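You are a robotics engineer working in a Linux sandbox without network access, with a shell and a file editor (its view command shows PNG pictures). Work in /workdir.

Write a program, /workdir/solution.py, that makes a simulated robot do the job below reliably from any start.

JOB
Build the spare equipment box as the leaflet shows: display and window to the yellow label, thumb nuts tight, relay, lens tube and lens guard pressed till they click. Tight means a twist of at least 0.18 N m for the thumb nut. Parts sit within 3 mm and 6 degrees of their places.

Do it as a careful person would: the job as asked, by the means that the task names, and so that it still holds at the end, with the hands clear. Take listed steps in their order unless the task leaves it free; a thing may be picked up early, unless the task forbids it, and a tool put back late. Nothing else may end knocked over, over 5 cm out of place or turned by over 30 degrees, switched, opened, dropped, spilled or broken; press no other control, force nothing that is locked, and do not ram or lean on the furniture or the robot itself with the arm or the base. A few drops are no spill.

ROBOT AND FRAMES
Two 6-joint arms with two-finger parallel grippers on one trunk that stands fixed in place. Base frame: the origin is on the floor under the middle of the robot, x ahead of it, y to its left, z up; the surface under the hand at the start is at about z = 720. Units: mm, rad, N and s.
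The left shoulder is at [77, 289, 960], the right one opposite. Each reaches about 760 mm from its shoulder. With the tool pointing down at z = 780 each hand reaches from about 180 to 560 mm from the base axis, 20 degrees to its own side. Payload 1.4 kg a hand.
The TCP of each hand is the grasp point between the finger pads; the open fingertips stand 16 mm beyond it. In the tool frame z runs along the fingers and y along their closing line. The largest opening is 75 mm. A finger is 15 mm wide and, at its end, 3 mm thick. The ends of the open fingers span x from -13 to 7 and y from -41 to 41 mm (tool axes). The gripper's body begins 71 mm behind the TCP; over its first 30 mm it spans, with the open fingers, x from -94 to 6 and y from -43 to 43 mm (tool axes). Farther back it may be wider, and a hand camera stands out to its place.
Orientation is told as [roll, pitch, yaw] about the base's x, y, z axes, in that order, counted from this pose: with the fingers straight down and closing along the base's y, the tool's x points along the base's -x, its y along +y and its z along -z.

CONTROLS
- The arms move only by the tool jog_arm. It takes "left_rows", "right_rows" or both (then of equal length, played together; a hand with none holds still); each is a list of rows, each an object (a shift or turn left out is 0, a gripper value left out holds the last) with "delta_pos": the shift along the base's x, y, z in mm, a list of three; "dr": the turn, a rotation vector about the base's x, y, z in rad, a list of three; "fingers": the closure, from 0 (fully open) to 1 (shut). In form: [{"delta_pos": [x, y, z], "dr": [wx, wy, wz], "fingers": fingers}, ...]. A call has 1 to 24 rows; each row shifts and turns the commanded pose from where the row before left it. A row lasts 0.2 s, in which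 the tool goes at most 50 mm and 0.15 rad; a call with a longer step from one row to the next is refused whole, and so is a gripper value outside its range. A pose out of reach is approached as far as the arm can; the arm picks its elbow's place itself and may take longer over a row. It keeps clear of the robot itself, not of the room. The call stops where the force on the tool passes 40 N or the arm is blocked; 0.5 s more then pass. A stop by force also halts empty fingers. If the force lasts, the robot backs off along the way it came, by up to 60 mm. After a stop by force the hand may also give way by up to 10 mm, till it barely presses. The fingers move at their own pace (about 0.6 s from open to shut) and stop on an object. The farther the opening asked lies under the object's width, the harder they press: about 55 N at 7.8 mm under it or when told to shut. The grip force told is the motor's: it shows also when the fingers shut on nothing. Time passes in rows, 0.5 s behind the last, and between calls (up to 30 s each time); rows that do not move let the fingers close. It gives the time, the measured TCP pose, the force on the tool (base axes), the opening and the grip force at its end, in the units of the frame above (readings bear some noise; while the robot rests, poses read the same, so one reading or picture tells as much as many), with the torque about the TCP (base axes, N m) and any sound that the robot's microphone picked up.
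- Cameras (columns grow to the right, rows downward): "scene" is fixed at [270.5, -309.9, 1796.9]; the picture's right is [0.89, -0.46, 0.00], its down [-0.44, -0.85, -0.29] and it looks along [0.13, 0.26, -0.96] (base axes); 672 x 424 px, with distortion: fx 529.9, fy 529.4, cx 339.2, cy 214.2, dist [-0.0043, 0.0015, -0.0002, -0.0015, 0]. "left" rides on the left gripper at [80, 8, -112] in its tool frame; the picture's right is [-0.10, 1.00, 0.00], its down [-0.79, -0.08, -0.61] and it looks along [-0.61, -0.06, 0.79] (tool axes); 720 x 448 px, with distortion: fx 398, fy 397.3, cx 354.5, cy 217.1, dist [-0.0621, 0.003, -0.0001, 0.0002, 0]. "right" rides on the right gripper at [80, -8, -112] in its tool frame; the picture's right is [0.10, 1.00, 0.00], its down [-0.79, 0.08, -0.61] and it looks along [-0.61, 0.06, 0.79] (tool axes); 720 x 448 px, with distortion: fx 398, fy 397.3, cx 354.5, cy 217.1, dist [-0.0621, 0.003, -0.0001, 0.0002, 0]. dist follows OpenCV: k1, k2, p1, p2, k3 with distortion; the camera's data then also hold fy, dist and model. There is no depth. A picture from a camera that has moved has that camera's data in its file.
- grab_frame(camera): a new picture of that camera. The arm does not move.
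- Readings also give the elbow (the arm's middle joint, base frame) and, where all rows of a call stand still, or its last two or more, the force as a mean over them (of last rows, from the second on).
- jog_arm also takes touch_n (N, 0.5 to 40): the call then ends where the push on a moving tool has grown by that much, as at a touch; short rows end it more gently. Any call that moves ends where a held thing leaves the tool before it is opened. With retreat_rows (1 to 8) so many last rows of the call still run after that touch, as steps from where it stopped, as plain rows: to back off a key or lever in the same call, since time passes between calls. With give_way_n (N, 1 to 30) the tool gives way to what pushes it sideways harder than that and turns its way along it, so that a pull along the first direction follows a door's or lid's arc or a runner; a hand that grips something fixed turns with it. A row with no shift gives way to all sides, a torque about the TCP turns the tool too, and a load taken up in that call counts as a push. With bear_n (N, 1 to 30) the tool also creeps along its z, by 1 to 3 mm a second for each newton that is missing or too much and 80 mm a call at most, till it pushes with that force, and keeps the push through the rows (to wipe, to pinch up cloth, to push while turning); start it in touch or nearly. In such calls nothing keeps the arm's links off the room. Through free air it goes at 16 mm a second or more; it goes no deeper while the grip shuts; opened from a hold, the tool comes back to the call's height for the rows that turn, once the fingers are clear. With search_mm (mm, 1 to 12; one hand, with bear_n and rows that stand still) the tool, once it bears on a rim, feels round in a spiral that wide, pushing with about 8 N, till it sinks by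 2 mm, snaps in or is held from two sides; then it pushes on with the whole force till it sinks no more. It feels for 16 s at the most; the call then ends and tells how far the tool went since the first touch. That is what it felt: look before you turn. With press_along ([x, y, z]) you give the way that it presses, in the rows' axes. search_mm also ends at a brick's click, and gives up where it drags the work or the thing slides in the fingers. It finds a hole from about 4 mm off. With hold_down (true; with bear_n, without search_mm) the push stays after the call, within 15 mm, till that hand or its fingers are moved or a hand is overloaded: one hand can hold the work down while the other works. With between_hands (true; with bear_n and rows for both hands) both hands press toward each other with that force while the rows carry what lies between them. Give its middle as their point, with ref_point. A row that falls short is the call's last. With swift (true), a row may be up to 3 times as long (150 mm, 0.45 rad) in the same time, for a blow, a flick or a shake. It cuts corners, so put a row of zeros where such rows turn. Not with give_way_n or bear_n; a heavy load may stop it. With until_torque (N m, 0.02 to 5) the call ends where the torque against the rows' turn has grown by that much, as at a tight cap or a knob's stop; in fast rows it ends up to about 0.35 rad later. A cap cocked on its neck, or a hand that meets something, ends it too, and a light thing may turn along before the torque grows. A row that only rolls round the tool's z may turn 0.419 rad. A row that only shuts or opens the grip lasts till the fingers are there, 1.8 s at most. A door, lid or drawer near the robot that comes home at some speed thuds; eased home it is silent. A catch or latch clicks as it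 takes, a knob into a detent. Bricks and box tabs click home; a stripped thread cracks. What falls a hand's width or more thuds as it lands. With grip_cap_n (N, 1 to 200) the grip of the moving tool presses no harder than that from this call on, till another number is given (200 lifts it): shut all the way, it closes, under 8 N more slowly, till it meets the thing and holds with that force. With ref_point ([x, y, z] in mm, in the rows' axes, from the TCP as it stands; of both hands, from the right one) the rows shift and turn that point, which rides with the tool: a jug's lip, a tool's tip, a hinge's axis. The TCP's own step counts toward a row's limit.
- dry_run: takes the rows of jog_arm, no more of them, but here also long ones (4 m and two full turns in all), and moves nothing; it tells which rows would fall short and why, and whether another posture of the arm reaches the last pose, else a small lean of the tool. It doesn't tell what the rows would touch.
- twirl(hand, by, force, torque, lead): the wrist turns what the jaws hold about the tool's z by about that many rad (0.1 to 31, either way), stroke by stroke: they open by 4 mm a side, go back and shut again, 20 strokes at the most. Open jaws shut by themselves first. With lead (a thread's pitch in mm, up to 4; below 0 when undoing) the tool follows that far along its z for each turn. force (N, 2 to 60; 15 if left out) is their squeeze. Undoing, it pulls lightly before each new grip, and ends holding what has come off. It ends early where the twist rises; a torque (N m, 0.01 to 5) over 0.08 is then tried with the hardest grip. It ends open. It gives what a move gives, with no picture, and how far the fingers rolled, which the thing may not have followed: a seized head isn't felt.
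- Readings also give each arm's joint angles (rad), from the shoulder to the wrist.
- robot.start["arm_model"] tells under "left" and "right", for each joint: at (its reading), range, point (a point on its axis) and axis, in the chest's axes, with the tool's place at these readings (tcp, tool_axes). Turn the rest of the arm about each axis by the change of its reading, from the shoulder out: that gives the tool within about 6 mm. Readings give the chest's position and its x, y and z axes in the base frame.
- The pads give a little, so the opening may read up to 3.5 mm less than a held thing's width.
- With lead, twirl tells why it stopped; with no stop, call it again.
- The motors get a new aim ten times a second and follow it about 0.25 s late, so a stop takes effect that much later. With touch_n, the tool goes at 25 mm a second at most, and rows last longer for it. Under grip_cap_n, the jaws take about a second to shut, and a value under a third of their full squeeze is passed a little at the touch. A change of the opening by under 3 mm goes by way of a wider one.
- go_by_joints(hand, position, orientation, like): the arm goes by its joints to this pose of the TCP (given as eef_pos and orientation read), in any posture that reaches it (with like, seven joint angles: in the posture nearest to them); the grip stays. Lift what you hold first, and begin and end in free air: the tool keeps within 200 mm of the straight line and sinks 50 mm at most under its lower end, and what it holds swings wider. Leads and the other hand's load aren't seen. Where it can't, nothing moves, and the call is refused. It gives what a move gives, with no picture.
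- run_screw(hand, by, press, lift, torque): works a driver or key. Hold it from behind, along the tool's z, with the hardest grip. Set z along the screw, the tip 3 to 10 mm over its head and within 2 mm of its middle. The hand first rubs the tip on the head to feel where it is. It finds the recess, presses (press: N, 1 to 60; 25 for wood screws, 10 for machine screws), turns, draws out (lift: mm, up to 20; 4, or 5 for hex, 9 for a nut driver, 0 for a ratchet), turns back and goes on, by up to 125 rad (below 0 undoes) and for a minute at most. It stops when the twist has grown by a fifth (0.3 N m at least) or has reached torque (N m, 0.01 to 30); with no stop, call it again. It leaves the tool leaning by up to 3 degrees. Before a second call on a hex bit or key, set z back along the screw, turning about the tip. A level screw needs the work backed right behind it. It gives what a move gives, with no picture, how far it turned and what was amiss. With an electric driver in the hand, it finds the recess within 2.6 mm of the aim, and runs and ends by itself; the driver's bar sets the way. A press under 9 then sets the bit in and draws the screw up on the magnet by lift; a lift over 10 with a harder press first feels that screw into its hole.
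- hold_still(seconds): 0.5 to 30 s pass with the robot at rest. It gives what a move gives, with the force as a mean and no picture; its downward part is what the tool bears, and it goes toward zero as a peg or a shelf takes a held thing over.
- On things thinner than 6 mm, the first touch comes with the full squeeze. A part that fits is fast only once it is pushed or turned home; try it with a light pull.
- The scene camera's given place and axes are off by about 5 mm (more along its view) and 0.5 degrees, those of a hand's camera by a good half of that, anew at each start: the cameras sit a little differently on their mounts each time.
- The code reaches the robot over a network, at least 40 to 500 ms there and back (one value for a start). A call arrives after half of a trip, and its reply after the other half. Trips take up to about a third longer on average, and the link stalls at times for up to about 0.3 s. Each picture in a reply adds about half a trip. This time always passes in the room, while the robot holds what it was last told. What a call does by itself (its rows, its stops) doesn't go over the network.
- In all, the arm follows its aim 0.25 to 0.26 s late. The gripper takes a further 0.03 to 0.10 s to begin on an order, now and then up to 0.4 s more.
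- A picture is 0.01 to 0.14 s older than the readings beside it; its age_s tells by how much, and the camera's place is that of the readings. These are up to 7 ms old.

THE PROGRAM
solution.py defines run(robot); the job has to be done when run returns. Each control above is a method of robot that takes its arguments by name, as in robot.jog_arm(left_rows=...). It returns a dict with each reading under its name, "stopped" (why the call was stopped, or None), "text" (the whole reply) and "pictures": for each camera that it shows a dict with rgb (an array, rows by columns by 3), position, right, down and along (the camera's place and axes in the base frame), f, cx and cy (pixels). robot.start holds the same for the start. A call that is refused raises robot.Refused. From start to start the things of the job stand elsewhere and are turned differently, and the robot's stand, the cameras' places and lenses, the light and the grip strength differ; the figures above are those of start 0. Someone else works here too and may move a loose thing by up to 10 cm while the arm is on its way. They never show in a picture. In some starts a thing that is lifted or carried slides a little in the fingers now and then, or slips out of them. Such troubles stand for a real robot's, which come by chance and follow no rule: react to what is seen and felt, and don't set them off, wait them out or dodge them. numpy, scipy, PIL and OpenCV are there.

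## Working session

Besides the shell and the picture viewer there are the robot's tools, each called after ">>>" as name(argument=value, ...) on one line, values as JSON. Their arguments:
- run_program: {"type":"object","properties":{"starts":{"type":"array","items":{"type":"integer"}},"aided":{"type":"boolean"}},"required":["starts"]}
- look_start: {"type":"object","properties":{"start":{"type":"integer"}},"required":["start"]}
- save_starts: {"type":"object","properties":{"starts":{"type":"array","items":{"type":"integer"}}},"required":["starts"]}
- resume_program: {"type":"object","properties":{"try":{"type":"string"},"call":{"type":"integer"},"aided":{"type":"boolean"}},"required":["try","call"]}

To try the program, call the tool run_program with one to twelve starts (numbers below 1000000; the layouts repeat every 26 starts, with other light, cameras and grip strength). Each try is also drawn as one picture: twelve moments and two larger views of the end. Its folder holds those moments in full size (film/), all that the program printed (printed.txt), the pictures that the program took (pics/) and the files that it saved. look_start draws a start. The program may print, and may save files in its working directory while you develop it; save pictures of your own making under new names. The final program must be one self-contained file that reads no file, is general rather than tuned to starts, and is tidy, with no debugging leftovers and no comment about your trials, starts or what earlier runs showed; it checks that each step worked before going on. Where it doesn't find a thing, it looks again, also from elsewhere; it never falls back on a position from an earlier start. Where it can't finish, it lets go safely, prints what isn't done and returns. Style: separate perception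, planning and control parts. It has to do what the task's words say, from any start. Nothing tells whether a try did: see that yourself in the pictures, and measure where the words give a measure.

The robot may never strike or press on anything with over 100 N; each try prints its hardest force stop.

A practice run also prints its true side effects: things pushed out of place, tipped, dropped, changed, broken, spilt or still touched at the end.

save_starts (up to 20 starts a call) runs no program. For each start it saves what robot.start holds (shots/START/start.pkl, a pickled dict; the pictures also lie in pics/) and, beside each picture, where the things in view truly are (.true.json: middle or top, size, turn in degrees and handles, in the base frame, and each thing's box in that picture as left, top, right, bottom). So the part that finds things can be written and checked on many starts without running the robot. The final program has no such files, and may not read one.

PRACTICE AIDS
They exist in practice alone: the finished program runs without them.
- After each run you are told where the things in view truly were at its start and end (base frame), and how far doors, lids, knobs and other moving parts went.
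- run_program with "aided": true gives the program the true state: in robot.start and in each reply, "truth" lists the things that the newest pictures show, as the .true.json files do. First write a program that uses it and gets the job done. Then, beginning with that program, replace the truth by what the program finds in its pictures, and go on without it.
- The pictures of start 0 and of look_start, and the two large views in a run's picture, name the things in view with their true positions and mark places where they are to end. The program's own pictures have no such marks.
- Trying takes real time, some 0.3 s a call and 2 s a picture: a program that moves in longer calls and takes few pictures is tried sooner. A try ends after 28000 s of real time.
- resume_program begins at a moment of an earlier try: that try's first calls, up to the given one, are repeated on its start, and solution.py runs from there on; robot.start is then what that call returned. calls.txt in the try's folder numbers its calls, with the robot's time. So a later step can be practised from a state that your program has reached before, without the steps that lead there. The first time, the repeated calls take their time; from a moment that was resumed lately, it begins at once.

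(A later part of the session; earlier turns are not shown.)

```bash
cd /workdir; cat src/m_drag.py src/n_leaflet.py src/p_hand.py
```

```text
# ======================================================================================
# Planning: drawing the bracket within reach
# ======================================================================================

UPRIGHT_REACH = 462.0
FRICTION_RADIUS = 72.0
DRAG_GRID = Grid((260, -420), (580, 420), 16).points.reshape(-1, 2)


@dataclass
class Drag:
    """A straight pull at one stud: the bracket's poses and the grips on the way, and the parts in the way."""
    poses: list
    grips: list
    blockers: set
    cost: float

    def swept(self):
        corners = [pose(SHAPES["bracket"].hulls[0] * (1.2, 1.35, 1)) for pose in self.poses]
        return [np.vstack(pair) for pair in zip(corners, corners[1:])]


def dragged(pose, stud, target, steps):
    """The bracket's poses while a stud is pulled straight to target; its middle trails behind."""
    arm = pose.R @ (*stud, 0)
    start = (pose.p + arm)[:2]
    way, shares = target - start, np.linspace(0, 1, steps)
    course, length = np.arctan2(way[1], way[0]), norm(arm)
    lag = wrap(np.arctan2(arm[1], arm[0]) - course)
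    lags = 2 * np.arctan(np.tan(lag / 2) * np.exp(-shares * norm(way) * length / (FRICTION_RADIUS ** 2 + length ** 2)))
    middles = start + np.outer(shares, way) - length * np.column_stack([np.cos(course + lags), np.sin(course + lags)])
    return [upright(x, y, pose.p[2], pose.yaw + a - lag) for (x, y), a in zip(middles, lags)] if abs(lag) < 1.7 else []


def site_cost(pose, parts, spare=0.0):
    """For each part, about how many extra moves it takes with the bracket here, and the cost of studs out of reach.

    parts holds each part's place and radius."""
    studs = pose([(x, y, 0) for x, y in STUDS])[:, :2]
    bases = np.array([ARM_BASE[side][:2] for side in SIDES])
    beyond = np.linalg.norm(studs[:, None] - bases, axis=-1).max(0) - UPRIGHT_REACH + spare
    able = beyond <= max(beyond.min(), 0)
    distance = np.linalg.norm(parts[:, None, :2] - bases[able], axis=-1).min(1)
    moves = np.where(distance < 490, 0, np.where(distance < 620, 1, np.where(parts[:, 2] > 60, 5, 1.5)))
    return moves, (50 + beyond.min() if beyond.min() > 0 else 0) + 2 * (not able.all())


def sweep_blockers(poses, points, owners):
    """The owners of the points that the bracket comes nearer to than it is, and nearer than is safe."""
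    base, hit = SHAPES["bracket"].solids[0], np.zeros(len(points), bool)
    gaps = [base.distance(pose.inv()(points) * (1, 1, 0) + 10 * UP) for pose in poses]
    for pose, gap in zip(poses, gaps):
        hit |= gap < np.minimum(4 + 0.2 * norm(pose.p - poses[0].p), 18).clip(max=gaps[0] - 1)
    return set(owners[hit])


def drag_grips(belief, room, bracket, hold, poses):
    """The best grips, all with one tilt, that keep a stud in hand along these poses."""
    def grip(side, tilt, pose, turn, rise=90.0):
        heading = polar_of(side, pose((*hold.at, 0)))[0] + turn
        return make_grip(belief, room, bracket, pose, side, hold, heading, tilt, PICK_GAPS[:1], rise)

    def best_turn(side, tilt, pose):
        grips = {turn: grip(side, tilt, pose, turn) for turn in HEADINGS[2:-2]}
        return min((turn for turn in grips if grips[turn]), key=lambda turn: grips[turn].cost, default=None)

    for tilt, side in itertools.product(TILTS[:8], sorted(SIDES, key=lambda side: polar_of(side, poses[0].p)[1])):
        first = best_turn(side, tilt, poses[0])
        last = None if first is None else best_turn(side, tilt, poses[-1])
        if last is not None:
            grips = [grip(side, tilt, pose, turn, 0.0) for pose, turn in zip(poses, np.linspace(first, last, len(poses)))]
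            if all(grips) and grips[0].cost < 3 * tilt + 1.5 + 10 * len(grips[0].blockers):
                return grips
    return None


def plan_drag(belief, room, bracket):
    """The pull that saves the most work, or None if the bracket is best left where it is."""
    loose = [thing for thing in belief.standing() if thing.where == "table" and thing is not bracket]
    parts = np.array([(*belief.pose(thing).p[:2], thing.shape.radius) for thing in loose]).reshape(-1, 3)
    outlines = [belief.pose(thing)(thing.shape.edges(1e4 * UP, 8.0)[0]) for thing in loose] + [room.clutter.rim()]
    owners = np.repeat(np.array(loose + [FIXED], object), [len(outline) for outline in outlines])
    points, pose = np.vstack(outlines), belief.pose(bracket)
    pulls = []
    for hold, target in itertools.product(HOLDS["bracket"], DRAG_GRID - (40, 0)):
        ends = dragged(pose, hold.at, target, 2)
        if ends and (room.clutter.bare[floor_cells(ends[1](0.85 * bracket.shape.hulls[0]))]).all():
            moves, cost = site_cost(ends[1], parts, spare=10.0)
            pulls.append((cost + 1.5 + norm(ends[1].p - pose.p) / 200, moves, hold, target))
    pulls.sort(key=lambda pull: pull[0] + pull[1].sum())
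    moves, cost = site_cost(pose, parts)
    drags = [Drag([], [], set(), cost + moves.sum())]
    for cost, moves, hold, target in pulls:
        if cost + moves.sum() > drags[-1].cost:
            break
        poses = dragged(pose, hold.at, target, int(norm(target - pose((*hold.at, 0))[:2]) / 20) + 2)
        blockers = sweep_blockers(poses, points, owners)
        cost += sum(max(n, 1.2 if thing.shape.radius < 60 else 4) if thing in blockers else n for thing, n in zip(loose, moves))
        grips = FIXED not in blockers and cost < drags[-1].cost - 0.3 and drag_grips(belief, room, bracket, hold, poses)
        if grips:
            drags.append(Drag(poses, grips, blockers.union(*(grip.blockers for grip in grips)), cost))
    return drags[-1] if drags[-1].poses else None


# ======================================================================================
# Planning: the leaflet
# ======================================================================================

@dataclass(frozen=True)
class Seat:
    """A part's place on another one, how far above it the two first meet, and how it is made fast."""
    kind: str
    base: str
    at: tuple
    entry: float
    finish: str = "rest"


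LEAFLET = [
    [Seat("damper", "bracket", (x, y, 20.0), 82.0) for x, y in STUDS],
    [Seat("plate", "bracket", (0.0, 0.0, 35.0), 67.0)],
    [Seat("gauge", "plate", (*GAUGE_SEAT, 4.4), 9.0)],
    [Seat("relay", "plate", (*RELAY_SEAT, 4.4), 9.0, "click")],
    [Seat("cell", "plate", (*CELL_SEAT, 4.4), 10.0)],
    [Seat("drier", "plate", (*DRIER_SEAT, 4.4), 10.0)],
    [Seat("tube", "gauge", (0.0, 0.0, 35.4), 6.5, "click")],
    [Seat("sleeve", "bracket", (x, y, 39.5), 62.5) for x, y in STUDS],
    [Seat("hood", "bracket", (0.0, 0.0, 38.9), 16.5)],
    [Seat("nut", "bracket", (x, y, 88.5), 13.5, "screw") for x, y in STUDS],
    [Seat("guard", "tube", (0.0, 0.0, 14.4), 9.5, "click")],
]


def seat_pose(belief, seat):
    return belief.pose(belief.of_kind(seat.base)[0]) @ Pose(seat.at)


def nearest_fit(kind, pose, yaw):
    """Of all turns in which the part sits right at this pose, the one nearest to yaw."""
    turn = 0.0 if kind in ORIENTED else yaw - pose.yaw
    return pose @ Pose(R=rot_z(turn - wrap(turn, np.pi) if kind == "relay" else turn))


def seats_for(belief, thing):
    """The poses at which a loose part would lie had it fallen into a seat of its kind."""
    seats = [seat for step in LEAFLET for seat in step if seat.kind == thing.kind and belief.of_kind(seat.base)[0] in belief.assembly()]
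    return [seat_pose(belief, seat).raised(rise) for seat in seats if occupant(belief, seat) in (None, thing)
            for rise in ((0,) if seat.finish == "rest" else (0, 5))]


def occupant(belief, seat):
    """The part that stands in this seat, past its rim and turned the right way, or None."""
    goal = seat_pose(belief, seat)
    for thing in belief.of_kind(seat.kind):
        pose = belief.pose(thing)
        if (thing in belief.standing() and thing.lie is None and norm((pose.p - goal.p)[:2]) < 3.5 and -4 < pose.p[2] - goal.p[2] < seat.entry
                and abs(wrap(pose.yaw - nearest_fit(seat.kind, goal, pose.yaw).yaw)) < 0.1):
            return thing
    return None


def next_move(belief, room_without, seat, pose):
    """The next move towards filling a seat at this pose, or None; the part it is about, and its grips."""
    options = []
    for thing in sorted((t for t in belief.of_kind(seat.kind) if t.where == "table"), key=lambda t: norm(belief.pose(t).p - pose.p)):
        room = room_without(thing)
        move, picks = seating_move(belief, room, thing, pose, seat.entry + 25) if thing.lie is None else righting_move(belief, room, thing)
        options.append((move, thing, picks))
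        if move and move.pose is pose:
            return options[-1]
    return max(options, key=lambda option: (bool(option[0]), bool(option[2])))


# ======================================================================================
# Control: one hand
# ======================================================================================

ROWS_PER_CALL = 24
# The longest step of a row: mm, rad.
FAST, CARRY, NEAR, SLOW = (45.0, 0.14), (32.0, 0.1), (16.0, 0.06), (4.0, 0.02)
LEAD_IN = np.array([0.012, 0, 0, 0, 0.01, 0.03])


class Trouble(Exception):
    """A step did not go as planned."""


def paced(path, pace):
    """Poses along path(0 to 1) that start and end softly and keep within the pace."""
    poses = [path(share) for share in np.linspace(0, 1, 9)]
    steps = max(max(norm(b.p - a.p) / pace[0], norm(vector_of(b.R @ a.R.T)) / pace[1]) for a, b in zip(poses, poses[1:]))
    count = int(8 * 1.4 * steps) + 1
    times = np.arange(1, count + 1) / count
    return [path(share) for share in 0.3 * times + 0.7 * (1 - np.cos(np.pi * times)) / 2]


def eased(side, readings):
    """The readings after the first, with more rows wherever a nearly straight elbow would turn fast."""
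    joints = [inverse(side, reading) for reading in readings]
    elbows = [STRAIGHT_ELBOW if q is None else q[2] for q in joints]
    rows = []
    for a, b, before, after in zip(readings, readings[1:], elbows, elbows[1:]):
        count = int(abs(after - before) / 0.05) + 1 if min(before, after) < EASY_ELBOW else 1
        rows += [between(a, b, (n + 1) / count) for n in range(count)]
    return rows + rows[-1:] * (2 if min(elbows[-6:]) < EASY_ELBOW else 0)


class Hand:
    """Moves one arm. It is given true poses and works out the readings that belong to them."""

    def __init__(self, robot, side, belief):
        self.robot, self.side, self.belief = robot, side, belief
        self.thing, self.grip, self.seen_load, self.held_width, self.camera_twists = None, None, None, 0.0, []
        self.take(robot.start)
        self.command, self.parked, self.safe_level, self.clicks = self.read, False, 0.0, 0

    def listen(self, reply):
        heard = [line for line in reply["text"].splitlines() if "heard" in line]
        self.clicks += any(sound in line for line in heard for sound in ("snap", "click"))
        return reply

    def take(self, reply):
        self.read, self.joints = tool_of(self.side, reply), joints_of(self.side, reply)
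        self.opening = reply[self.side + "_opening"]
        self.belief.note_joints(self.side, self.joints)

    @property
    def tool(self):
        return self.belief.true_tool(self.side, self.read, self.joints)

    @property
    def load(self):
        """The held part's pose in the tool's frame."""
        return self.belief.mount(self.side) @ self.seen_load

    @property
    def carried(self):
        """The held part's pose."""
        return self.tool @ self.load

    def tool_for(self, pose):
        """The tool's pose at which the held part has this one."""
        return pose @ self.load.inv()

    def reading_for(self, tool):
        found = self.belief.joints_at(self.side, tool)
        return forward(self.side, found[1]) if found else self.read @ self.tool.inv() @ tool

    def jog(self, rows, **options):
        """Plays rows, after which the command is where the tool stands. Notices if the load has gone."""
        reply = self.listen(self.robot.jog_arm(**{self.side + "_rows": rows}, **options))
        self.take(reply)
        self.command, self.parked = self.read, False
        if self.thing and (self.opening < self.held_width - 4 or "left the tool" in (reply["stopped"] or "")):
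            thing, self.thing, pose = self.thing, None, self.carried
            self.belief.put(thing, upright(*pose(thing.shape.middle)[:2], yaw=pose.yaw), "lost")
            raise Trouble(f"the {thing.kind} slipped from the fingers")
        return reply

    def play(self, readings, fingers=None, **options):
        """Plays a row for each reading. Gives the last reply."""
        poses = [self.command, *readings]
        rows = [{"delta_pos": (b.p - a.p).tolist(), "dr": vector_of(b.R @ a.R.T).tolist()} for a, b in zip(poses, poses[1:])]
        if fingers is not None:
            rows[0]["fingers"] = float(np.clip(1 - fingers / FULL_OPENING, 0, 1))
        for first in range(0, len(rows), ROWS_PER_CALL):
            reply = self.jog(rows[first:first + ROWS_PER_CALL], **options)
            if reply["stopped"] or "out of reach" in reply["text"]:
                return reply
        if "bear_n" not in options:
            self.command = poses[-1]
        return reply

    def line(self, start, tool, pace):
        """The readings for a straight move from the reading `start` to the true pose `tool`."""
        q = inverse(self.side, start)
        first = self.belief.true_tool(self.side, start, self.joints if q is None else q)
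        return paced(lambda share: self.reading_for(between(first, tool, share)), pace)

    def swing(self, start, tool, pace):
        """The readings for a move in which the joints turn evenly."""
        a, b = inverse(self.side, start), inverse(self.side, self.reading_for(tool))
        if a is None or b is None:
            return self.line(start, tool, pace)
        return paced(lambda share: forward(self.side, a + share * (b - a)), pace)

    def glide(self, readings, fingers=None):
        """A move through free air. A stretched arm is moved gently and given time to come to rest."""
        reply = self.play(eased(self.side, [self.command, *readings]), fingers)
        if reply["stopped"] or norm(self.read.p - readings[-1].p) > 25:
            raise Trouble(f"the {self.side} hand did not get to its place: {reply['stopped'] or 'out of reach'}")
        self.command = between(self.command, self.read, 0.6)

    def move(self, tool, pace=NEAR, fingers=None):
        self.glide(self.line(self.command, tool, pace), fingers)

    def stroke(self, goal, depth=0.0):
        """Comes down to the reading `goal` and on by depth, always from the same side, as the joints have play."""
        top = goal.raised(10)
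        aside = forward(self.side, inverse(self.side, top) + LEAD_IN)
        rows = [self.command.raised(max(top.p[2] - self.command.p[2], 0))] * 2 + [aside, aside, between(aside, top, 0.6), top]
        rows += [goal.raised(height) for height in np.linspace(10, -depth, int(depth / 3.5) + 4)[1:]]
        return self.play(rows) if depth else self.glide(rows)

    def travel(self, ends, goal, fingers=None):
        """Up to the first end, across to the second and down to the goal."""
        pace = CARRY if self.thing else FAST
        readings = self.line(self.command, ends[0], pace)
        readings += self.swing(readings[-1], ends[1], pace)
        self.safe_level = 0.0
        self.glide(readings + self.line(readings[-1], goal, pace), fingers)
        self.safe_level = goal.p[2]

    def withdraw(self):
        """Rises straight back to the level at which its last travel ended, as far as the arm reaches."""
        for rise in np.arange(self.safe_level - self.tool.p[2], 3, -8):
            if joints_for(self.belief, self.side, self.tool.raised(rise)) is not None:
                return self.move(self.tool.raised(rise))

    def set_fingers(self, opening, **options):
        return self.play([self.command] * 2, opening, **options)

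    def picture(self):
        """Takes a picture. The camera's told pose is off by a steady twist, but else it is the newest reading."""
        data = self.listen(self.robot.grab_frame(camera=self.side))["pictures"][self.side]
        told, camera = told_camera(data), self.read @ MOUNTS[self.side]
        self.camera_twists.append([*(camera.p - told.p), *vector_of(camera.R @ told.R.T)])
        self.read = told.moved(np.median(self.camera_twists, 0), told.p) @ MOUNTS[self.side].inv()
        picture = Picture(self.side, data, self.read, self.joints, self.opening)
        mask_gripper(picture, self.belief.mount(self.side))
        self.belief.aim(picture)
        return picture
```

```bash
cd /workdir; cat src/q_watcher.py src/r_builder.py
```

```text
# ======================================================================================
# Control: moving about and looking
# ======================================================================================

# Tool poses as polar_tool takes them: bearing, radius, height, tilt, roll.
PARK = (-0.9, 250, 980)
SURVEY_VIEWS = [(-1.0, 260, 970, 0, 0.3), (-0.65, 230, 980, 0, 0), (-0.3, 215, 950, -0.2, 0), (0.15, 230, 980, 0, 0),
                (0.5, 215, 950, -0.2, 0), (0.95, 230, 980, 0, 0), (0.9, 330, 930, 0.3, 0.6), (0.6, 380, 950, 0.25, 0),
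                (0.6, 420, 910, 0, -1.3), (0.55, 520, 900, 0.55, 0), (0.1, 520, 900, 0.55, 0), (0.15, 420, 910, 0, 1.3),
                (0.1, 380, 950, 0.25, 0), (-0.35, 520, 900, 0.55, 0), (-0.45, 380, 950, 0.25, 0)]


class Watcher:
    """Both hands and what their cameras have learnt of the table."""

    def __init__(self, robot):
        self.belief = Belief()
        self.hands = {side: Hand(robot, side, self.belief) for side in SIDES}
        self.clutter, self.table_colours = Clutter(*np.zeros((2, *FLOOR.size[::-1]), np.uint8)), {}

    def one(self, kind):
        return self.belief.of_kind(kind)[0]

    def room(self, without=None):
        return Room(self.clutter, {thing: self.belief.pose(thing) for thing in self.belief.standing([without])})

    def travel(self, hand, goal, opening=None):
        """Takes one hand to a pose in free air, with the other hand out of the way."""
        for other in self.hands.values():
            if other is not hand:
                self.park(other)
        self.cross(hand, goal, opening)

    def cross(self, hand, goal, opening=None):
        load = hand.load(hand.thing.shape.skin) if hand.thing else ()
        ends = plan_route(self.belief, self.room(), hand.side, hand.tool, goal, max(hand.opening, opening or 0), load)
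        if ends is None:
            raise Trouble("there is no clear way for the arm")
        hand.travel(ends, goal, opening)

    def park(self, hand):
        if not hand.parked:
            self.cross(hand, polar_tool(hand.side, *PARK))
            hand.parked = True

    def look(self, hand, ignored=()):
        """Takes a picture and learns from it; a second one if it agrees badly. Gives it and each seen part's score."""
        for last in (False, True):
            picture, kept = hand.picture(), (self.belief.mean.copy(), self.belief.cov.copy())
            picture.table = self.table_colours.get(hand.side)
            held = [(hand.thing.shape, picture.pose @ hand.seen_load)] if hand.thing else []
            scores = self.belief.observe(picture, held, ignored)
            if last or overall(scores) > 0.3 or sum(count for _, count in scores.values()) < 50:
                break
            self.belief.mean, self.belief.cov = kept
            self.belief.shake(hand.side, 3)
        for thing, (score, count) in scores.items():
            thing.misses = 0 if score > 0.4 else thing.misses + (score < 0.2 and count > 25)
        if hand.thing:
            hand.seen_load = picture.pose.inv() @ follow_load(picture, hand.thing.shape, picture.pose @ hand.seen_load).pose
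        return picture, scores

    def look_from(self, view, ignored=()):
        side, tool = view
        self.travel(self.hands[side], tool, 0)
        return self.look(self.hands[side], ignored)[0]

    def scan(self, turn):
        """Pictures of the whole table from both hands, with all bearings changed by turn."""
        return [self.look_from((side, polar_tool(side, bearing + turn, *rest))) for side in SIDES for bearing, *rest in SURVEY_VIEWS]

    def survey(self):
        """Learns the hands' errors, the places of the parts and what else stands on the table."""
        for turn in (0.0, 0.12, -0.12):
            pictures = self.scan(turn)
            self.table_colours = {side: table_colour([p for p in pictures if p.side == side]) for side in SIDES}
            for picture in pictures:
                picture.table = self.table_colours[picture.side]
            if map_table(self.belief, pictures):
                break
        else:
            raise Trouble("the bracket is not to be found")
        self.clutter = Clutter(*clutter_map(pictures, self.belief.placed(self.belief.standing())))
        for thing in self.belief.standing():
            self.face(thing, pictures)
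        if any(thing.where == "lost" for thing in self.belief.things):
            self.search_table()

    def search_table(self):
        """Looks over the whole table again for the parts that are lost."""
        lost = [thing for thing in self.belief.things if thing.where == "lost"]
        pictures = self.scan(np.random.default_rng().uniform(-0.15, 0.15))
        for thing in lost:
            fit = locate(self.belief, pictures, thing, WORK_AREA, LOW_LEVELS)
            if fit.weight > FOUND:
                self.adopt(thing, fit.pose, pictures)

    def seek(self, thing, radius=110.0):
        """Looks for a part round the place where it was, from several sides, and else all over the table."""
        centre, pictures = footing(thing.kind, self.belief.pose(thing)), []
        grid = Grid(centre[:2] - radius - thing.shape.radius, centre[:2] + radius + thing.shape.radius)
        ignored = self.belief.assembly() if thing.kind == "bracket" else [thing]
        for view in viewpoints(self.belief, centre)[:5]:
            pictures.append(self.look_from(view, ignored))
            if len(pictures) > 1:
                fit = locate(self.belief, pictures, thing, grid, levels_near(self.belief, thing), seats_for(self.belief, thing))
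                if fit.weight > (0.5 if len(pictures) < 4 else FOUND):
                    return self.adopt(thing, fit.pose, pictures)
        thing.where = "lost"
        self.search_table()
        if thing.where == "lost":
            raise Trouble(f"the {thing.kind} is not to be found")

    def adopt(self, thing, pose, pictures):
        """Takes a part to be at a pose where these pictures show it. The bracket takes along what is built on it."""
        if thing.kind == "bracket":
            old = self.belief.pose(thing)
            pose = upright(*pose.p, old.yaw + wrap(pose.yaw - old.yaw, np.pi))
            self.belief.move_assembly(pose)
        else:
            self.belief.put(thing, pose)
        self.clutter = self.clutter.without(pose(thing.shape.corners))
        self.belief.observe(pictures[-1])
        self.face(thing, pictures)

    def face(self, thing, pictures):
        """Makes sure on which side a part has its front, if it has one, and looks from there if need be."""
        def evidence_in(some):
            return front_evidence(some, thing.kind, self.belief.pose(thing), self.belief.placed(self.belief.standing([thing])))

        if thing.kind in FRONTS and thing.lie is None:
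            evidence = evidence_in(pictures)
            for view in side_views(self.belief, self.belief.pose(thing))[:5]:
                if abs(evidence) < 1.5:
                    evidence += evidence_in([self.look_from(view)])
            if abs(evidence) < 0.5:
                thing.misses = DOUBTED
            elif evidence < 0:
                self.belief.turn_round(thing)

    def find_strays(self):
        """Seeks each loose part that is lost or has failed to show where it was believed to be."""
        for thing in self.belief.things:
            if thing.where == "lost" or (thing.where == "table" and thing.misses >= DOUBTED):
                self.seek(thing)


# ======================================================================================
# Control: taking and leaving parts
# ======================================================================================

class Mover(Watcher):
    """Takes parts and puts them elsewhere on the table."""

    def reach_for(self, thing, grip):
        """Brings the open fingers round a part, looking on the way."""
        hand, planned = self.hands[grip.side], self.belief.pose(thing)
        self.travel(hand, lifted(self.belief, hand.side, grip.tool, grip.tool.p[2] + grip.clear + 30) or grip.tool.raised(grip.clear), grip.opening)
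        for height in (grip.clear, 0):
            score, count = self.look(hand)[1].get(thing, (0, 0))
            if score < 0.3 and count > 8:
                thing.misses = DOUBTED
                raise Trouble(f"the {thing.kind} is not where it was")
            hand.move(followed(grip, planned, self.belief.pose(thing)).raised(height))
        return hand

    def grasp(self, thing, grip):
        """Shuts the fingers on a part and learns how it sits in them."""
        hand = self.reach_for(thing, grip)
        self.look(hand)
        hand.set_fingers(0)
        if abs(hand.opening - grip.hold.width + 1) > 4:
            hand.set_fingers(grip.opening)
            thing.misses = DOUBTED
            raise Trouble(f"the fingers missed the {thing.kind}")
        self.belief.loosen([thing], 1.5, 1.5)
        picture, _ = self.look(hand)
        hand.thing, hand.seen_load, hand.held_width = thing, picture.pose.inv() @ self.belief.pose(thing), hand.opening
        hand.grip, hand.clicks, thing.where = grip, 0, "held"
        return hand

    def pick(self, thing, grip):
        hand = self.grasp(thing, grip)
        hand.move(hand.tool.raised(20))
        return hand

    def let_go(self, hand, pose, where, opening):
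        """Opens the fingers; the part is then taken to be at this pose."""
        thing, hand.thing = hand.thing, None
        self.belief.put(thing, pose, where, *((0.7, 0.5) if where == "built" else (2.0, 1.5)))
        hand.set_fingers(opening)

    def put_down(self, move):
        hand = self.hands[move.pick.side]
        self.travel(hand, hand.tool_for(move.pose.raised(20)))
        self.look(hand)
        hand.move(hand.tool_for(move.pose.raised(3)))
        hand.move(hand.tool_for(move.pose.raised(-1.5)), SLOW)
        self.let_go(hand, Pose((*hand.carried.p[:2], move.pose.p[2]), move.pose.R), "table", move.place.opening)
        hand.move(hand.tool.raised(min(move.place.clear + 11, 50)))
        score, count = self.look(hand)[1].get(move.thing, (0, 0))
        if score < 0.4 and count > 8:
            self.seek(move.thing)

    def carry(self, move):
        self.pick(move.thing, move.pick)
        self.put_down(move)

    def set_aside(self, hand):
        """Puts what a hand holds down on a free spot, the way it was taken up."""
        move = return_move(self.belief, self.room(), hand.thing, hand.grip, hand.load)
        if move is None:
            raise Trouble(f"there is no free spot for the {hand.thing.kind}")
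        self.put_down(move)

    def make_way(self, thing, picks, reserved=(), busy=()):
        """Clears away a part that keeps the fingers from this one."""
        for grip in picks:
            if grip.blockers and all(other.where == "table" and other.kind != "bracket" and other not in busy for other in grip.blockers):
                return self.clear_away(min(grip.blockers, key=lambda other: other.shape.radius), reserved, (*busy, thing))
        raise Trouble(f"the {thing.kind} is out of reach")

    def clear_away(self, thing, reserved=(), busy=()):
        room = self.room(thing)
        picks = grips_at(self.belief, room, thing, self.belief.pose(thing))
        move = table_move(self.belief, room, thing, picks, reserved=reserved)
        if move:
            self.carry(move)
        else:
            self.make_way(thing, picks, reserved, busy)

    def draw_bracket(self):
        """Pulls the bracket by a stud to where the hands reach it well, once the way is clear."""
        bracket = self.one("bracket")
        for _ in range(12):
            self.find_strays()
            drag = plan_drag(self.belief, self.room(bracket), bracket)
            if drag is None:
                return
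            for thing in sorted(drag.blockers, key=lambda other: self.belief.pose(other).p[0]):
                self.clear_away(thing, drag.swept())
            if not drag.blockers:
                self.pull(bracket, drag)

    def pull(self, bracket, drag):
        hand = self.reach_for(bracket, drag.grips[0])
        bracket.misses = DOUBTED
        hand.set_fingers(0, grip_cap_n=18)
        try:
            readings = [hand.command]
            for grip in drag.grips[1:]:
                goal = hand.reading_for(grip.tool)
                readings += [between(readings[-1], goal, share) for share in (0.5, 1)]
            if not hand.play(eased(hand.side, readings))["stopped"]:
                behind = np.clip((readings[-1].p - hand.read.p) * (1, 1, 0), -25, 25)
                hand.play([hand.command.shifted(behind * share) for share in (0.25, 0.5, 0.75, 1)])
            hand.move(hand.tool, SLOW)
        finally:
            hand.set_fingers(drag.grips[-1].opening, grip_cap_n=200)
        stud = np.array([*drag.grips[0].hold.at, 0])
        pose = min(drag.poses, key=lambda pose: norm(pose(stud) - hand.tool(PINCH)))
        self.belief.put(bracket, pose.shifted((hand.tool(PINCH) - pose(stud)) * (1, 1, 0)))
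        hand.move(hand.tool.raised(90))
        self.seek(bracket, 50)
```

```bash
cd /workdir; cat src/s_steps.py; cat dev/harness.py dev/cheat.py dev/e1.py dev/make.py dev/m.py
```

```text
# ======================================================================================
# Control: the steps of the job
# ======================================================================================

SEATED = 2.5
# Readings of the twist on a nut, which hold the wrist's friction: where it begins to bear, enough, aimed at.
NUT_BEARS, NUT_TIGHT, NUT_AIM = 0.25, 0.29, 0.38


class Builder(Mover):
    """Fits the parts in the leaflet's order and checks each of them."""

    def __init__(self, robot):
        super().__init__(robot)
        self.refusal, self.todo = robot.Refused, [seat for step in LEAFLET for seat in step]

    def build(self):
        self.persist(self.survey)
        self.persist(self.draw_bracket)
        while self.todo:
            self.persist(self.fit, self.todo[0])
            done = self.todo.pop(0)
            if done.finish == "screw" and self.todo[0].finish != "screw":
                for seat in LEAFLET[-2]:
                    self.persist(self.fit, seat)

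    def persist(self, step, *arguments, tries=7):
        """Runs a step, and after a mishap frees the hands and runs it again."""
        for left in reversed(range(tries)):
            try:
                self.free_hands()
                return step(*arguments)
            except (Trouble, self.refusal) as trouble:
                if not left:
                    raise Trouble(str(trouble)) from trouble

    def free_hands(self):
        for hand in self.hands.values():
            hand.withdraw()
            if hand.thing:
                self.set_aside(hand)

    def stand_clear(self):
        self.free_hands()
        for hand in self.hands.values():
            self.park(hand)

    def fit(self, seat):
        """Puts a part on its seat, or takes hold of the one that is there, and makes it fast."""
        self.find_strays()
        thing = occupant(self.belief, seat)
        hand = self.retake(thing, seat) if thing else self.insert(seat)
        thing = hand.thing
        if seat.finish == "screw":
            self.screw(hand, seat)
        else:
            self.push_home(hand, seat)
        hand.move(hand.tool.raised(max(seat.entry, hand.grip.clear) + 10))
        self.check_seated(hand, thing, seat)

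    def bring(self, seat):
        """Stands up and moves parts until one for this seat can be taken straight to it. Gives that move."""
        for _ in range(10):
            self.find_strays()
            pose = seat_pose(self.belief, seat)
            move, thing, picks = next_move(self.belief, self.room, seat, pose)
            if move and move.pose is pose:
                return move
            if move:
                self.carry(move)
            else:
                self.make_way(thing, picks)
        raise Trouble(f"the {seat.kind} can't be brought to its place")

    def retake(self, thing, seat):
        grips = best_by_key(grips_at(self.belief, self.room(thing), thing, self.belief.pose(thing), BUILD_TILTS, RELEASE_GAPS, 25.0))
        if not grips:
            raise Trouble(f"the {thing.kind} on its seat is out of reach")
        return self.grasp(thing, min(grips.values(), key=lambda grip: grip.cost))

    def insert(self, seat):
        """Takes a part to its seat and lets it in past the rim."""
        move = self.bring(seat)
        hand = self.pick(move.thing, move.pick)
        hand.grip.opening = move.place.opening
        pose = nearest_fit(seat.kind, move.pose, (move.place.tool @ hand.load).yaw)
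        self.travel(hand, hand.tool_for(pose.raised(seat.entry + 22)))
        score, count = self.look(hand)[1].get(self.one("bracket"), (0, 0))
        if score < 0.2 and count > 25:
            self.one("bracket").misses = DOUBTED
            raise Trouble("the bracket is not where it was")
        self.enter(hand, seat)
        return hand

    def over(self, hand, seat, height):
        """The tool's pose with its load at this height over the seat."""
        return hand.tool_for(nearest_fit(seat.kind, seat_pose(self.belief, seat), hand.carried.yaw).raised(height))

    def height(self, hand, seat):
        return float(hand.carried.p[2] - seat_pose(self.belief, seat).p[2])

    def enter(self, hand, seat):
        """Strokes down until the load is past the rim. Each stroke is rehearsed in the air first.

        If the first strokes fail, the later ones try a ring round the aim."""
        for attempt in range(10):
            aside = rot_z(2.4 * attempt) @ (1.2 * (attempt > 2), 0, 0)
            for depth in (0, 11):
                hand.stroke(hand.reading_for(self.over(hand, seat, seat.entry + 3).shifted(aside)), depth)
                self.look(hand)
            if self.height(hand, seat) < seat.entry - 2.5 and (seat.finish == "screw" or self.sink(hand, seat)):
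                return
        raise Trouble(f"the {seat.kind} did not go in")

    def lower(self, hand, seat, height, pace=SLOW, **options):
        """Goes straight down to this height, keeping the level push that the arm has."""
        start = hand.tool
        first = hand.reading_for(start)
        push = (hand.command.p - first.p) * (1, 1, 0)
        hand.play([reading.shifted(push) for reading in hand.line(first, start.raised(height - self.height(hand, seat)), pace)], **options)

    def sink(self, hand, seat):
        """Lowers the load onto its seat. If it hangs on the way, lifts it out again and gives False."""
        if self.height(hand, seat) > 10:
            self.lower(hand, seat, 6, (8.0, 0.02), touch_n=15)
        if self.height(hand, seat) < 13:
            self.lower(hand, seat, -4)
        self.belief.loosen(self.belief.assembly(), 0.7, 0.3)
        self.look(hand)
        if self.height(hand, seat) < (SEATED if seat.finish == "rest" else seat.entry - 2.5):
            return True
        hand.move(hand.tool.raised(seat.entry + 4 - self.height(hand, seat)))
        return False

    def push_home(self, hand, seat):
        """Presses a part that has to click until it has, and lets go of the load on its seat."""
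        if seat.finish == "click":
            for force in (22, 30, 30):
                hand.play([hand.command] * 10, bear_n=force)
                if hand.clicks:
                    break
            self.belief.loosen(self.belief.assembly(), 0.7, 0.3)
            self.look(hand)
        elif self.height(hand, seat) > SEATED and not self.sink(hand, seat):
            self.enter(hand, seat)
        thing, height = hand.thing, self.height(hand, seat)
        pose = nearest_fit(seat.kind, seat_pose(self.belief, seat), hand.carried.yaw)
        self.let_go(hand, pose.raised(height * (height > SEATED)), "built", hand.grip.opening)
        if seat.finish == "click" and not hand.clicks:
            raise Trouble(f"the {thing.kind} did not click")

    def check_seated(self, hand, thing, seat):
        picture, scores = self.look(hand)
        score, count = scores.get(thing, (0, 0))
        if score < 0.3 and count > 15:
            thing.where, thing.misses = "table", DOUBTED
            raise Trouble(f"the {thing.kind} does not show on its seat")

    def screw(self, hand, seat):
        """Rolls the held nut down its stud stroke by stroke, till the twist rises and it can be tightened."""
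        nut, base = hand.thing, seat_pose(self.belief, seat)
        if self.height(hand, seat) > NUT_REST + 1:
            self.lower(hand, seat, NUT_REST - 2)
        hand.thing = None
        self.belief.put(nut, base.raised(np.clip(self.height_of(hand, base), 0, NUT_REST)), "built", 0.7, 0.5)
        low, high = roll_range(self.belief, hand.side, base)
        try:
            turned = 0.0
            for stroke in itertools.count():
                reply, angle = self.roll(hand, nut, low, 1.5, until_torque=NUT_BEARS)
                turned, nut.z = turned - angle, max(nut.z + NUT_PITCH * angle / (2 * np.pi), base.p[2])
                self.regrip(hand, nut, min(high, low + 1.6) if reply["stopped"] else high, look=stroke % 3 == 0)
                if reply["stopped"] and self.tighten(hand, nut):
                    nut.z = base.p[2]
                    return
                if turned * NUT_PITCH / (2 * np.pi) > NUT_REST + 3 or stroke > 50:
                    raise Trouble("the nut does not get tight")
        finally:
            hand.set_fingers(NUT_OPENING)

    def height_of(self, hand, base):
        return float(hand.carried.p[2] - base.p[2])

    def roll(self, hand, nut, to, press=0.0, step=0.14, **options):
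        """Rolls the hand round the nut to an angle from the arm's bearing. Gives the reply and the angle rolled."""
        def angle():
            return wrap(np.arctan2(-hand.tool.R[1, 0], -hand.tool.R[0, 0]) - polar_of(hand.side, pose.p)[0])

        pose = self.belief.pose(nut)
        start = angle()
        angles = np.linspace(start, to, int(abs(to - start) / step) + 2)[1:]
        reply = hand.play([hand.reading_for(nut_tool(hand.side, pose.raised(-press), a)) for a in angles], **options)
        return reply, angle() - start

    def regrip(self, hand, nut, to, look):
        hand.set_fingers(NUT_OPENING)
        self.roll(hand, nut, to)
        if look:
            self.belief.loosen(self.belief.assembly(), 0.5, 0.3)
            self.look(hand)
        hand.set_fingers(0)
        if abs(hand.opening - HOLDS["nut"][0].width + 1) > 4:
            nut.where, nut.misses = "table", DOUBTED
            raise Trouble("the fingers missed the nut")

    def tighten(self, hand, nut):
        """Turns on in small steps, reading the twist at rest after each. Gives whether it got high enough."""
        pose, twists = self.belief.pose(nut), []
        start = wrap(np.arctan2(-hand.tool.R[1, 0], -hand.tool.R[0, 0]) - polar_of(hand.side, pose.p)[0])
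        for angle in start - 0.07 * np.arange(1, 13):
            twists.append(hand.play([hand.reading_for(nut_tool(hand.side, pose, angle))] * 3)[hand.side + "_moment"][2])
            if np.mean(twists[-2:]) > NUT_AIM:
                break
        hand.play([hand.reading_for(nut_tool(hand.side, pose, angle + 0.12))])
        return np.convolve(twists, (0.5, 0.5)).max() > NUT_TIGHT


def run(robot):
    builder = Builder(robot)
    try:
        builder.build()
    except Trouble as trouble:
        print(f"Stopped: {trouble}. Not fitted: {', '.join(seat.kind for seat in builder.todo)}.")
    try:
        builder.persist(builder.stand_clear, tries=3)
    except Trouble as trouble:
        print(f"The hands could not be taken clear: {trouble}.")


# ---------------------------------------------------------------- dev harness
import pickle, io, base64, time, traceback, sys, zlib, os
np.set_printoptions(precision=1,suppress=True,linewidth=200)
NAMES={'stud bracket':'bracket','damper':'damper','spacer sleeve':'sleeve','carrier plate':'plate','spare gauge':'gauge','backup cell':'cell','drier cartridge':'drier','hood':'hood','thumb nut':'nut','relay':'relay','lens tube':'tube','lens guard':'guard'}
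class D: calls=0; t=0; truth=[]; out=None; npic=0; t0=time.time(); depth=0; worker=None; last=None; pics=[]
def note(*a):
    if D.out is None: D.out=open('log.txt','w')
    print(f'[{D.calls} {D.t:.0f}s]'+' '*D.depth,*a,file=D.out,flush=True)
def short(x):
    if isinstance(x,np.floating): x=float(x)
    if isinstance(x,Pose): return f'P({x.p.round(1)} y{np.degrees(x.yaw):.0f})'
    if isinstance(x,Thing): return f'{x.kind}#{x.slot.start//3-16}'
    if isinstance(x,Hand): return x.side
    if isinstance(x,Grip): return f'G({x.side} w{x.hold.width} t{np.degrees(x.tilt):.0f} h{np.degrees(x.heading):.0f} o{x.opening:.0f} c{x.cost:.1f} at{x.tool.p.round()} {[short(b) for b in x.blockers] or ""})'
    if isinstance(x,Move): return f'M({short(x.thing)} {short(x.pick)} -> {short(x.pose)} h{np.degrees(x.place.heading):.0f})'
    if isinstance(x,Drag): return f'Drag({short(x.poses[0])}->{short(x.poses[-1])} {short(x.grips[0])} {[short(b) for b in x.blockers]} c{x.cost:.1f})'
    if isinstance(x,Fit): return f'Fit({short(x.pose)} {x.score:.2f} {x.count})'
    if isinstance(x,Seat): return f'Seat({x.kind} {x.at})'
    if isinstance(x,np.ndarray) and x.ndim==1: return str(x.round(1))
    if isinstance(x,float): return f'{x:.2f}'
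    if isinstance(x,(list,tuple,set)): return '['+' '.join(short(v) for v in list(x)[:6])+']' if not (len(x) and isinstance(list(x)[0],np.ndarray) and list(x)[0].ndim>1) else '[..]'
    if isinstance(x,dict): return '{'+' '.join(f'{short(k)}:{short(v)}' for k,v in x.items())+'}' if 'text' not in x else 'reply'
    if isinstance(x,Picture): return 'pic'
    return str(x)[:90]
class Spy:
    def __init__(s,robot): s.robot=robot; s.start=robot.start; s.Refused=robot.Refused
    def __getattr__(s,name):
        def call(**k):
            o=getattr(s.robot,name)(**k); D.calls+=1; D.t=o.get('t',D.t)
            if o.get('truth'): D.truth=o['truth']
            if name=='grab_frame': D.npic+=1; return o
            D.last=o
            side=k.get('hand') or ('left' if 'left_rows' in k else 'right'); rows=k.get(side+'_rows',[])
            extra=[l for l in o['text'].split('\n') if not l.startswith(('left_','right_','chest','t:','truth')) and 'joints allow' not in l]
            note('  ~',name[:5],side[0],len(rows),np.sum([r['delta_pos'] for r in rows],0) if rows else '',{a:(np.round(b,2) if not isinstance(b,str) else b) for a,b in k.items() if 'rows' not in a and a!='hand'} or '',
                 'at',o[side+'_eef_pos'],'F',o[side+'_ft_force'],'M',o[side+'_moment'],'op',o[side+'_opening'],o['stopped'] or '',' | '.join(extra)[:500])
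            return o
        return call
def trace(cls,*names,result=False):
    for name in names:
        def wrap_(f,name=name):
            def g(self,*a,**k):
                note(name,*[short(x) for x in a],*[f'{n}={short(x)}' for n,x in k.items()]); D.depth+=1
                try:
                    r=f(self,*a,**k)
                    if result: note('->',short(r))
                    return r
                except Trouble as e: note('TROUBLE',e); raise
                finally: D.depth-=1
            return g
        if hasattr(cls,name): setattr(cls,name,wrap_(getattr(cls,name)))
def overlay(P,placed,col=(0,0,255),im=None):
    if im is None:
        im=cv2.convertScaleAbs(P.rgb[...,::-1].copy(),alpha=1.3)
        im[cv2.morphologyEx(P.free,cv2.MORPH_GRADIENT,np.ones((2,2),np.uint8))>0]=(255,128,0)
    if placed:
        for u in expected_edges(P,placed,spacing=5).pixels: cv2.circle(im,(int(u[0]*16),int(u[1]*16)),9,col,-1,cv2.LINE_AA,4)
    return im
def true_of(thing,B):
    p=B.pose(thing).p; c=[t for t in D.truth if NAMES.get(t['name'])==thing.kind]
    return min(c,key=lambda t:norm(np.array(t['centre'][:2])-p[:2])) if c else None
def patch_look(W):
    f=W.look
    def look(self,hand,*a,**k):
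        P,sc=r=f(self,hand,*a,**k); B=self.belief
        placed=B.placed([t for t in B.standing() if in_view(P,t.shape,B.pose(t))])
        if hand.thing: placed.append((hand.thing.shape,P.pose@hand.seen_load))
        os.makedirs('ov',exist_ok=True); cv2.imwrite(f'ov/{D.calls:04d}.jpg',overlay(P,placed),[1,85])
        with open('looks.pkl','ab') as o: o.write(dumps(dict(call=D.calls,side=hand.side,rgb=cv2.imencode('.png',P.rgb)[1],lens=(P.focal,P.centre,P.dist),read=P.read,pose=P.pose,tool=P.tool,joints=P.joints,opening=P.opening,mean=B.mean.copy(),mount=B.mount(hand.side),
              things=[(t.kind,t.where,B.pose(t)) for t in B.things],held=hand.thing and (hand.thing.kind,hand.seen_load),truth=D.truth,table=P.table)))
        near=sorted(sc,key=lambda t:norm(B.pose(t).p-hand.tool.p))[:4]
        def err(t):
            tr=true_of(t,B); return '' if tr is None else str((B.pose(t).p[:2]-tr['centre'][:2]).round(1))
        note('  look',' '.join(f'{short(t)}:{sc[t][0]:.2f}/{sc[t][1]}{err(t)}' for t in near),'| low:',' '.join(f'{short(t)}:{v[0]:.2f}/{v[1]}' for t,v in sc.items() if v[0]<0.35 and v[1]>15 and t not in near),'tool',hand.tool.p)
        if hand.thing:
            hp=hand.tool@hand.load; c=[t for t in D.truth if NAMES.get(t['name'])==hand.thing.kind]; tr=min(c,key=lambda t:norm(np.array(t['centre'][:2])-hp.p[:2])) if c else None
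            if tr: note('  held',short(hp),'true',tr['centre'][:2],tr['foot_top_z'],'yaw',tr['yaw'],'tilt',tr['tilt'],[(t['centre'][:2],t['yaw']) for t in D.truth if t['name']=='stud bracket'])
        return r
    W.look=look
class Pk(pickle.Pickler):
    def persistent_id(s,o):
        if isinstance(o,Spy): return 'robot'
        if isinstance(o,type) and globals().get(o.__name__) is o and o.__module__==Pose.__module__: return o.__name__
        if isinstance(o,Shape): return 'shape:'+[k for k,v in SHAPES.items() if v is o][0]
def dumps(x):
    b=io.BytesIO(); Pk(b).dump(x); return b.getvalue()
def load_from(f,robot=None):
    u=pickle.Unpickler(f); u.persistent_load=lambda n: robot if n=='robot' else SHAPES[n[6:]] if n.startswith('shape:') else globals()[n]; return u.load()
def checkpoint(W,tag):
    os.makedirs('ck',exist_ok=True); open(f'ck/{D.calls:04d}_{tag}.z','wb').write(zlib.compress(dumps((W,D.calls)))); note('CHECKPOINT',tag,f'real {time.time()-D.t0:.0f}s cpu {time.process_time():.0f}s pics {D.npic}')
def restore(robot):
    W,D.calls=load_from(io.BytesIO(zlib.decompress(base64.b64decode(RESUME))),robot); return W
VIEWS0=[(0.95,230,980,0,0),(0.15,230,980,0,0),(-0.65,230,980,0,0),(-0.45,380,950,0.25,0),(-0.35,520,900,0.55,0),(0.1,520,900,0.55,0),(0.1,380,950,0.25,0),
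 (0.15,420,910,0.0,1.3),(0.6,380,950,0.25,0),(0.55,520,900,0.55,0),(0.6,420,910,0.0,-1.3),(0.9,330,930,0.3,0.6)]
def stub_clutter():
    H=np.zeros(FLOOR.size[::-1],np.float32); X=FLOOR.points; x,y=X[...,0],X[...,1]
    H[(x>470)&(x<535)&(y>110)&(y<330)]=10; H[(x>420)&(y>365)]=45; H[(x>735)&(np.abs(y)<270)]=270
    return Clutter(H,(H==0)&(x>212)&(x<800)&(y>-640)&(y<600))
def cheat_survey(W):
    B=W.belief; Ps=[]; T=[]
    for h in W.hands.values(): h.glide(h.swing(h.command,polar_tool(h.side,*PARK),FAST),0)
    for h in W.hands.values():
        for v in VIEWS0:
            h.glide(h.swing(h.command,polar_tool(h.side,*v),FAST)); Ps.append(h.picture())
            for t in D.truth:
                if t['name'] in NAMES and not any(k[0]==NAMES[t['name']] and norm(k[1].p[:2]-t['centre'][:2])<3 for k in T):
                    T.append((NAMES[t['name']],upright(t['centre'][0],t['centre'][1],t['foot_top_z'][0],np.radians(t['yaw']))))
        h.glide(h.swing(h.command,polar_tool(h.side,*PARK),FAST)); h.parked=True
    for n,p in T: B.put([t for t in B.of_kind(n) if t.where=='lost'][0],p,shift=1,turn=1)
    cov0=B.cov.copy(); order=[8,6,10,7,11,0,9,1,3,5,4,2]; order=order+[k+12 for k in order]
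    for rep in range(2):
        B.cov=cov0.copy()
        if rep: B.cov[:48,:48]*=0.5**2
        for k in order:
            P=Ps[k]; B.note_joints(P.side,P.joints); B.observe(P)
    for side in SIDES: W.table_colours[side]=table_colour([P for P in Ps if P.side==side])
    W.clutter=stub_clutter()
    note('survey',len(T),[np.degrees(B.errors(s)[0]) for s in SIDES],[B.errors(s)[1,:3] for s in SIDES])
Builder.again=lambda s,seat,n: n<3 and (seat.kind in('cell',)) or n<1 and seat.kind=='drier'
trace(Worker,'pick','put_down','clear_away','pull','park','seek'); trace(Builder,'fit','enter'); trace(Hand,'stroke'); trace(Builder,'bring','miss','lower',result=True); patch_look(Worker)
def run(robot):
    robot=Spy(robot)
    try:
        if RESUME:
            W=restore(robot); B=W.belief
            if hasattr(B,'told_mounts'):
                for s in SIDES:
                    W.hands[s].camera_twists=[]; m=B.told_mounts[s]; B.errors(s)[1]+=np.r_[m.p-MOUNTS[s].p,vector_of(m.R@MOUNTS[s].R.T)]
                B.cov[:48,:48]+=Belief().cov[:48,:48]*0.3**2; del B.told_mounts
            for k,p in dict(relay=upright(282.3,-181.4,yaw=0.21),tube=upright(436,290.7),guard=upright(440.2,187.7)).items():
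                if W.one(k).where=='lost': B.put(W.one(k),p); note('added',k)
            for t,p in zip([t for t in B.of_kind('nut') if t.where=='lost'],(upright(363,-134),upright(523,-412))): B.put(t,p)
        else:
            W=Builder(robot); W.done=0; cheat_survey(W); checkpoint(W,'survey')
            W.insist(W.draw_bracket); checkpoint(W,'drawn')
        for seat in [s for step in LEAFLET for s in step][W.done:STOP]:
            W.insist(W.fit,seat); W.done+=1; checkpoint(W,f'{W.done}{seat.kind}')
    except Exception: note(traceback.format_exc()); print('failed')
STOP=20
import sys,glob,base64
# make.py [experiment.py] [checkpoint]
code=''.join(open(f).read() for f in sorted(glob.glob('/workdir/src/*.py')))
if len(sys.argv)>1:
    code+='\nRESUME='+(repr(base64.b64encode(open(sys.argv[2],'rb').read()).decode()) if len(sys.argv)>2 else 'None')+'\n'
    code+=open('/workdir/dev/harness.py').read()+open('/workdir/dev/cheat.py').read()+open(sys.argv[1]).read()
open('/workdir/solution.py','w').write(code.rstrip()+'\n'); compile(code,'solution.py','exec')
# m.py experiment start... : runs the experiment on the mock; logs in /tmp/mock/N
exec(open('/workdir/dev/lib.py').read()); RESUME=None
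for f in ('harness','cheat','mock'): exec(compile(open(f'/workdir/dev/{f}.py').read(),f,'exec'))
exec(compile(open(sys.argv[1]).read(),sys.argv[1],'exec')); STOP=99
import shutil
for n in map(int,sys.argv[2:]):
    shutil.rmtree(f'/tmp/mock/{n}',ignore_errors=True); os.makedirs(f'/tmp/mock/{n}'); os.chdir(f'/tmp/mock/{n}'); D.out=None; D.calls=D.npic=D.depth=0; t0=time.process_time()
    M=mock_for(n); run(M)
    print(n,'built',sum(bool(t[2]) for t in M.things),'t',round(M.t),'calls',D.calls,'pics',D.npic,'cpu',round(time.process_time()-t0),M.events[:8],flush=True)
```

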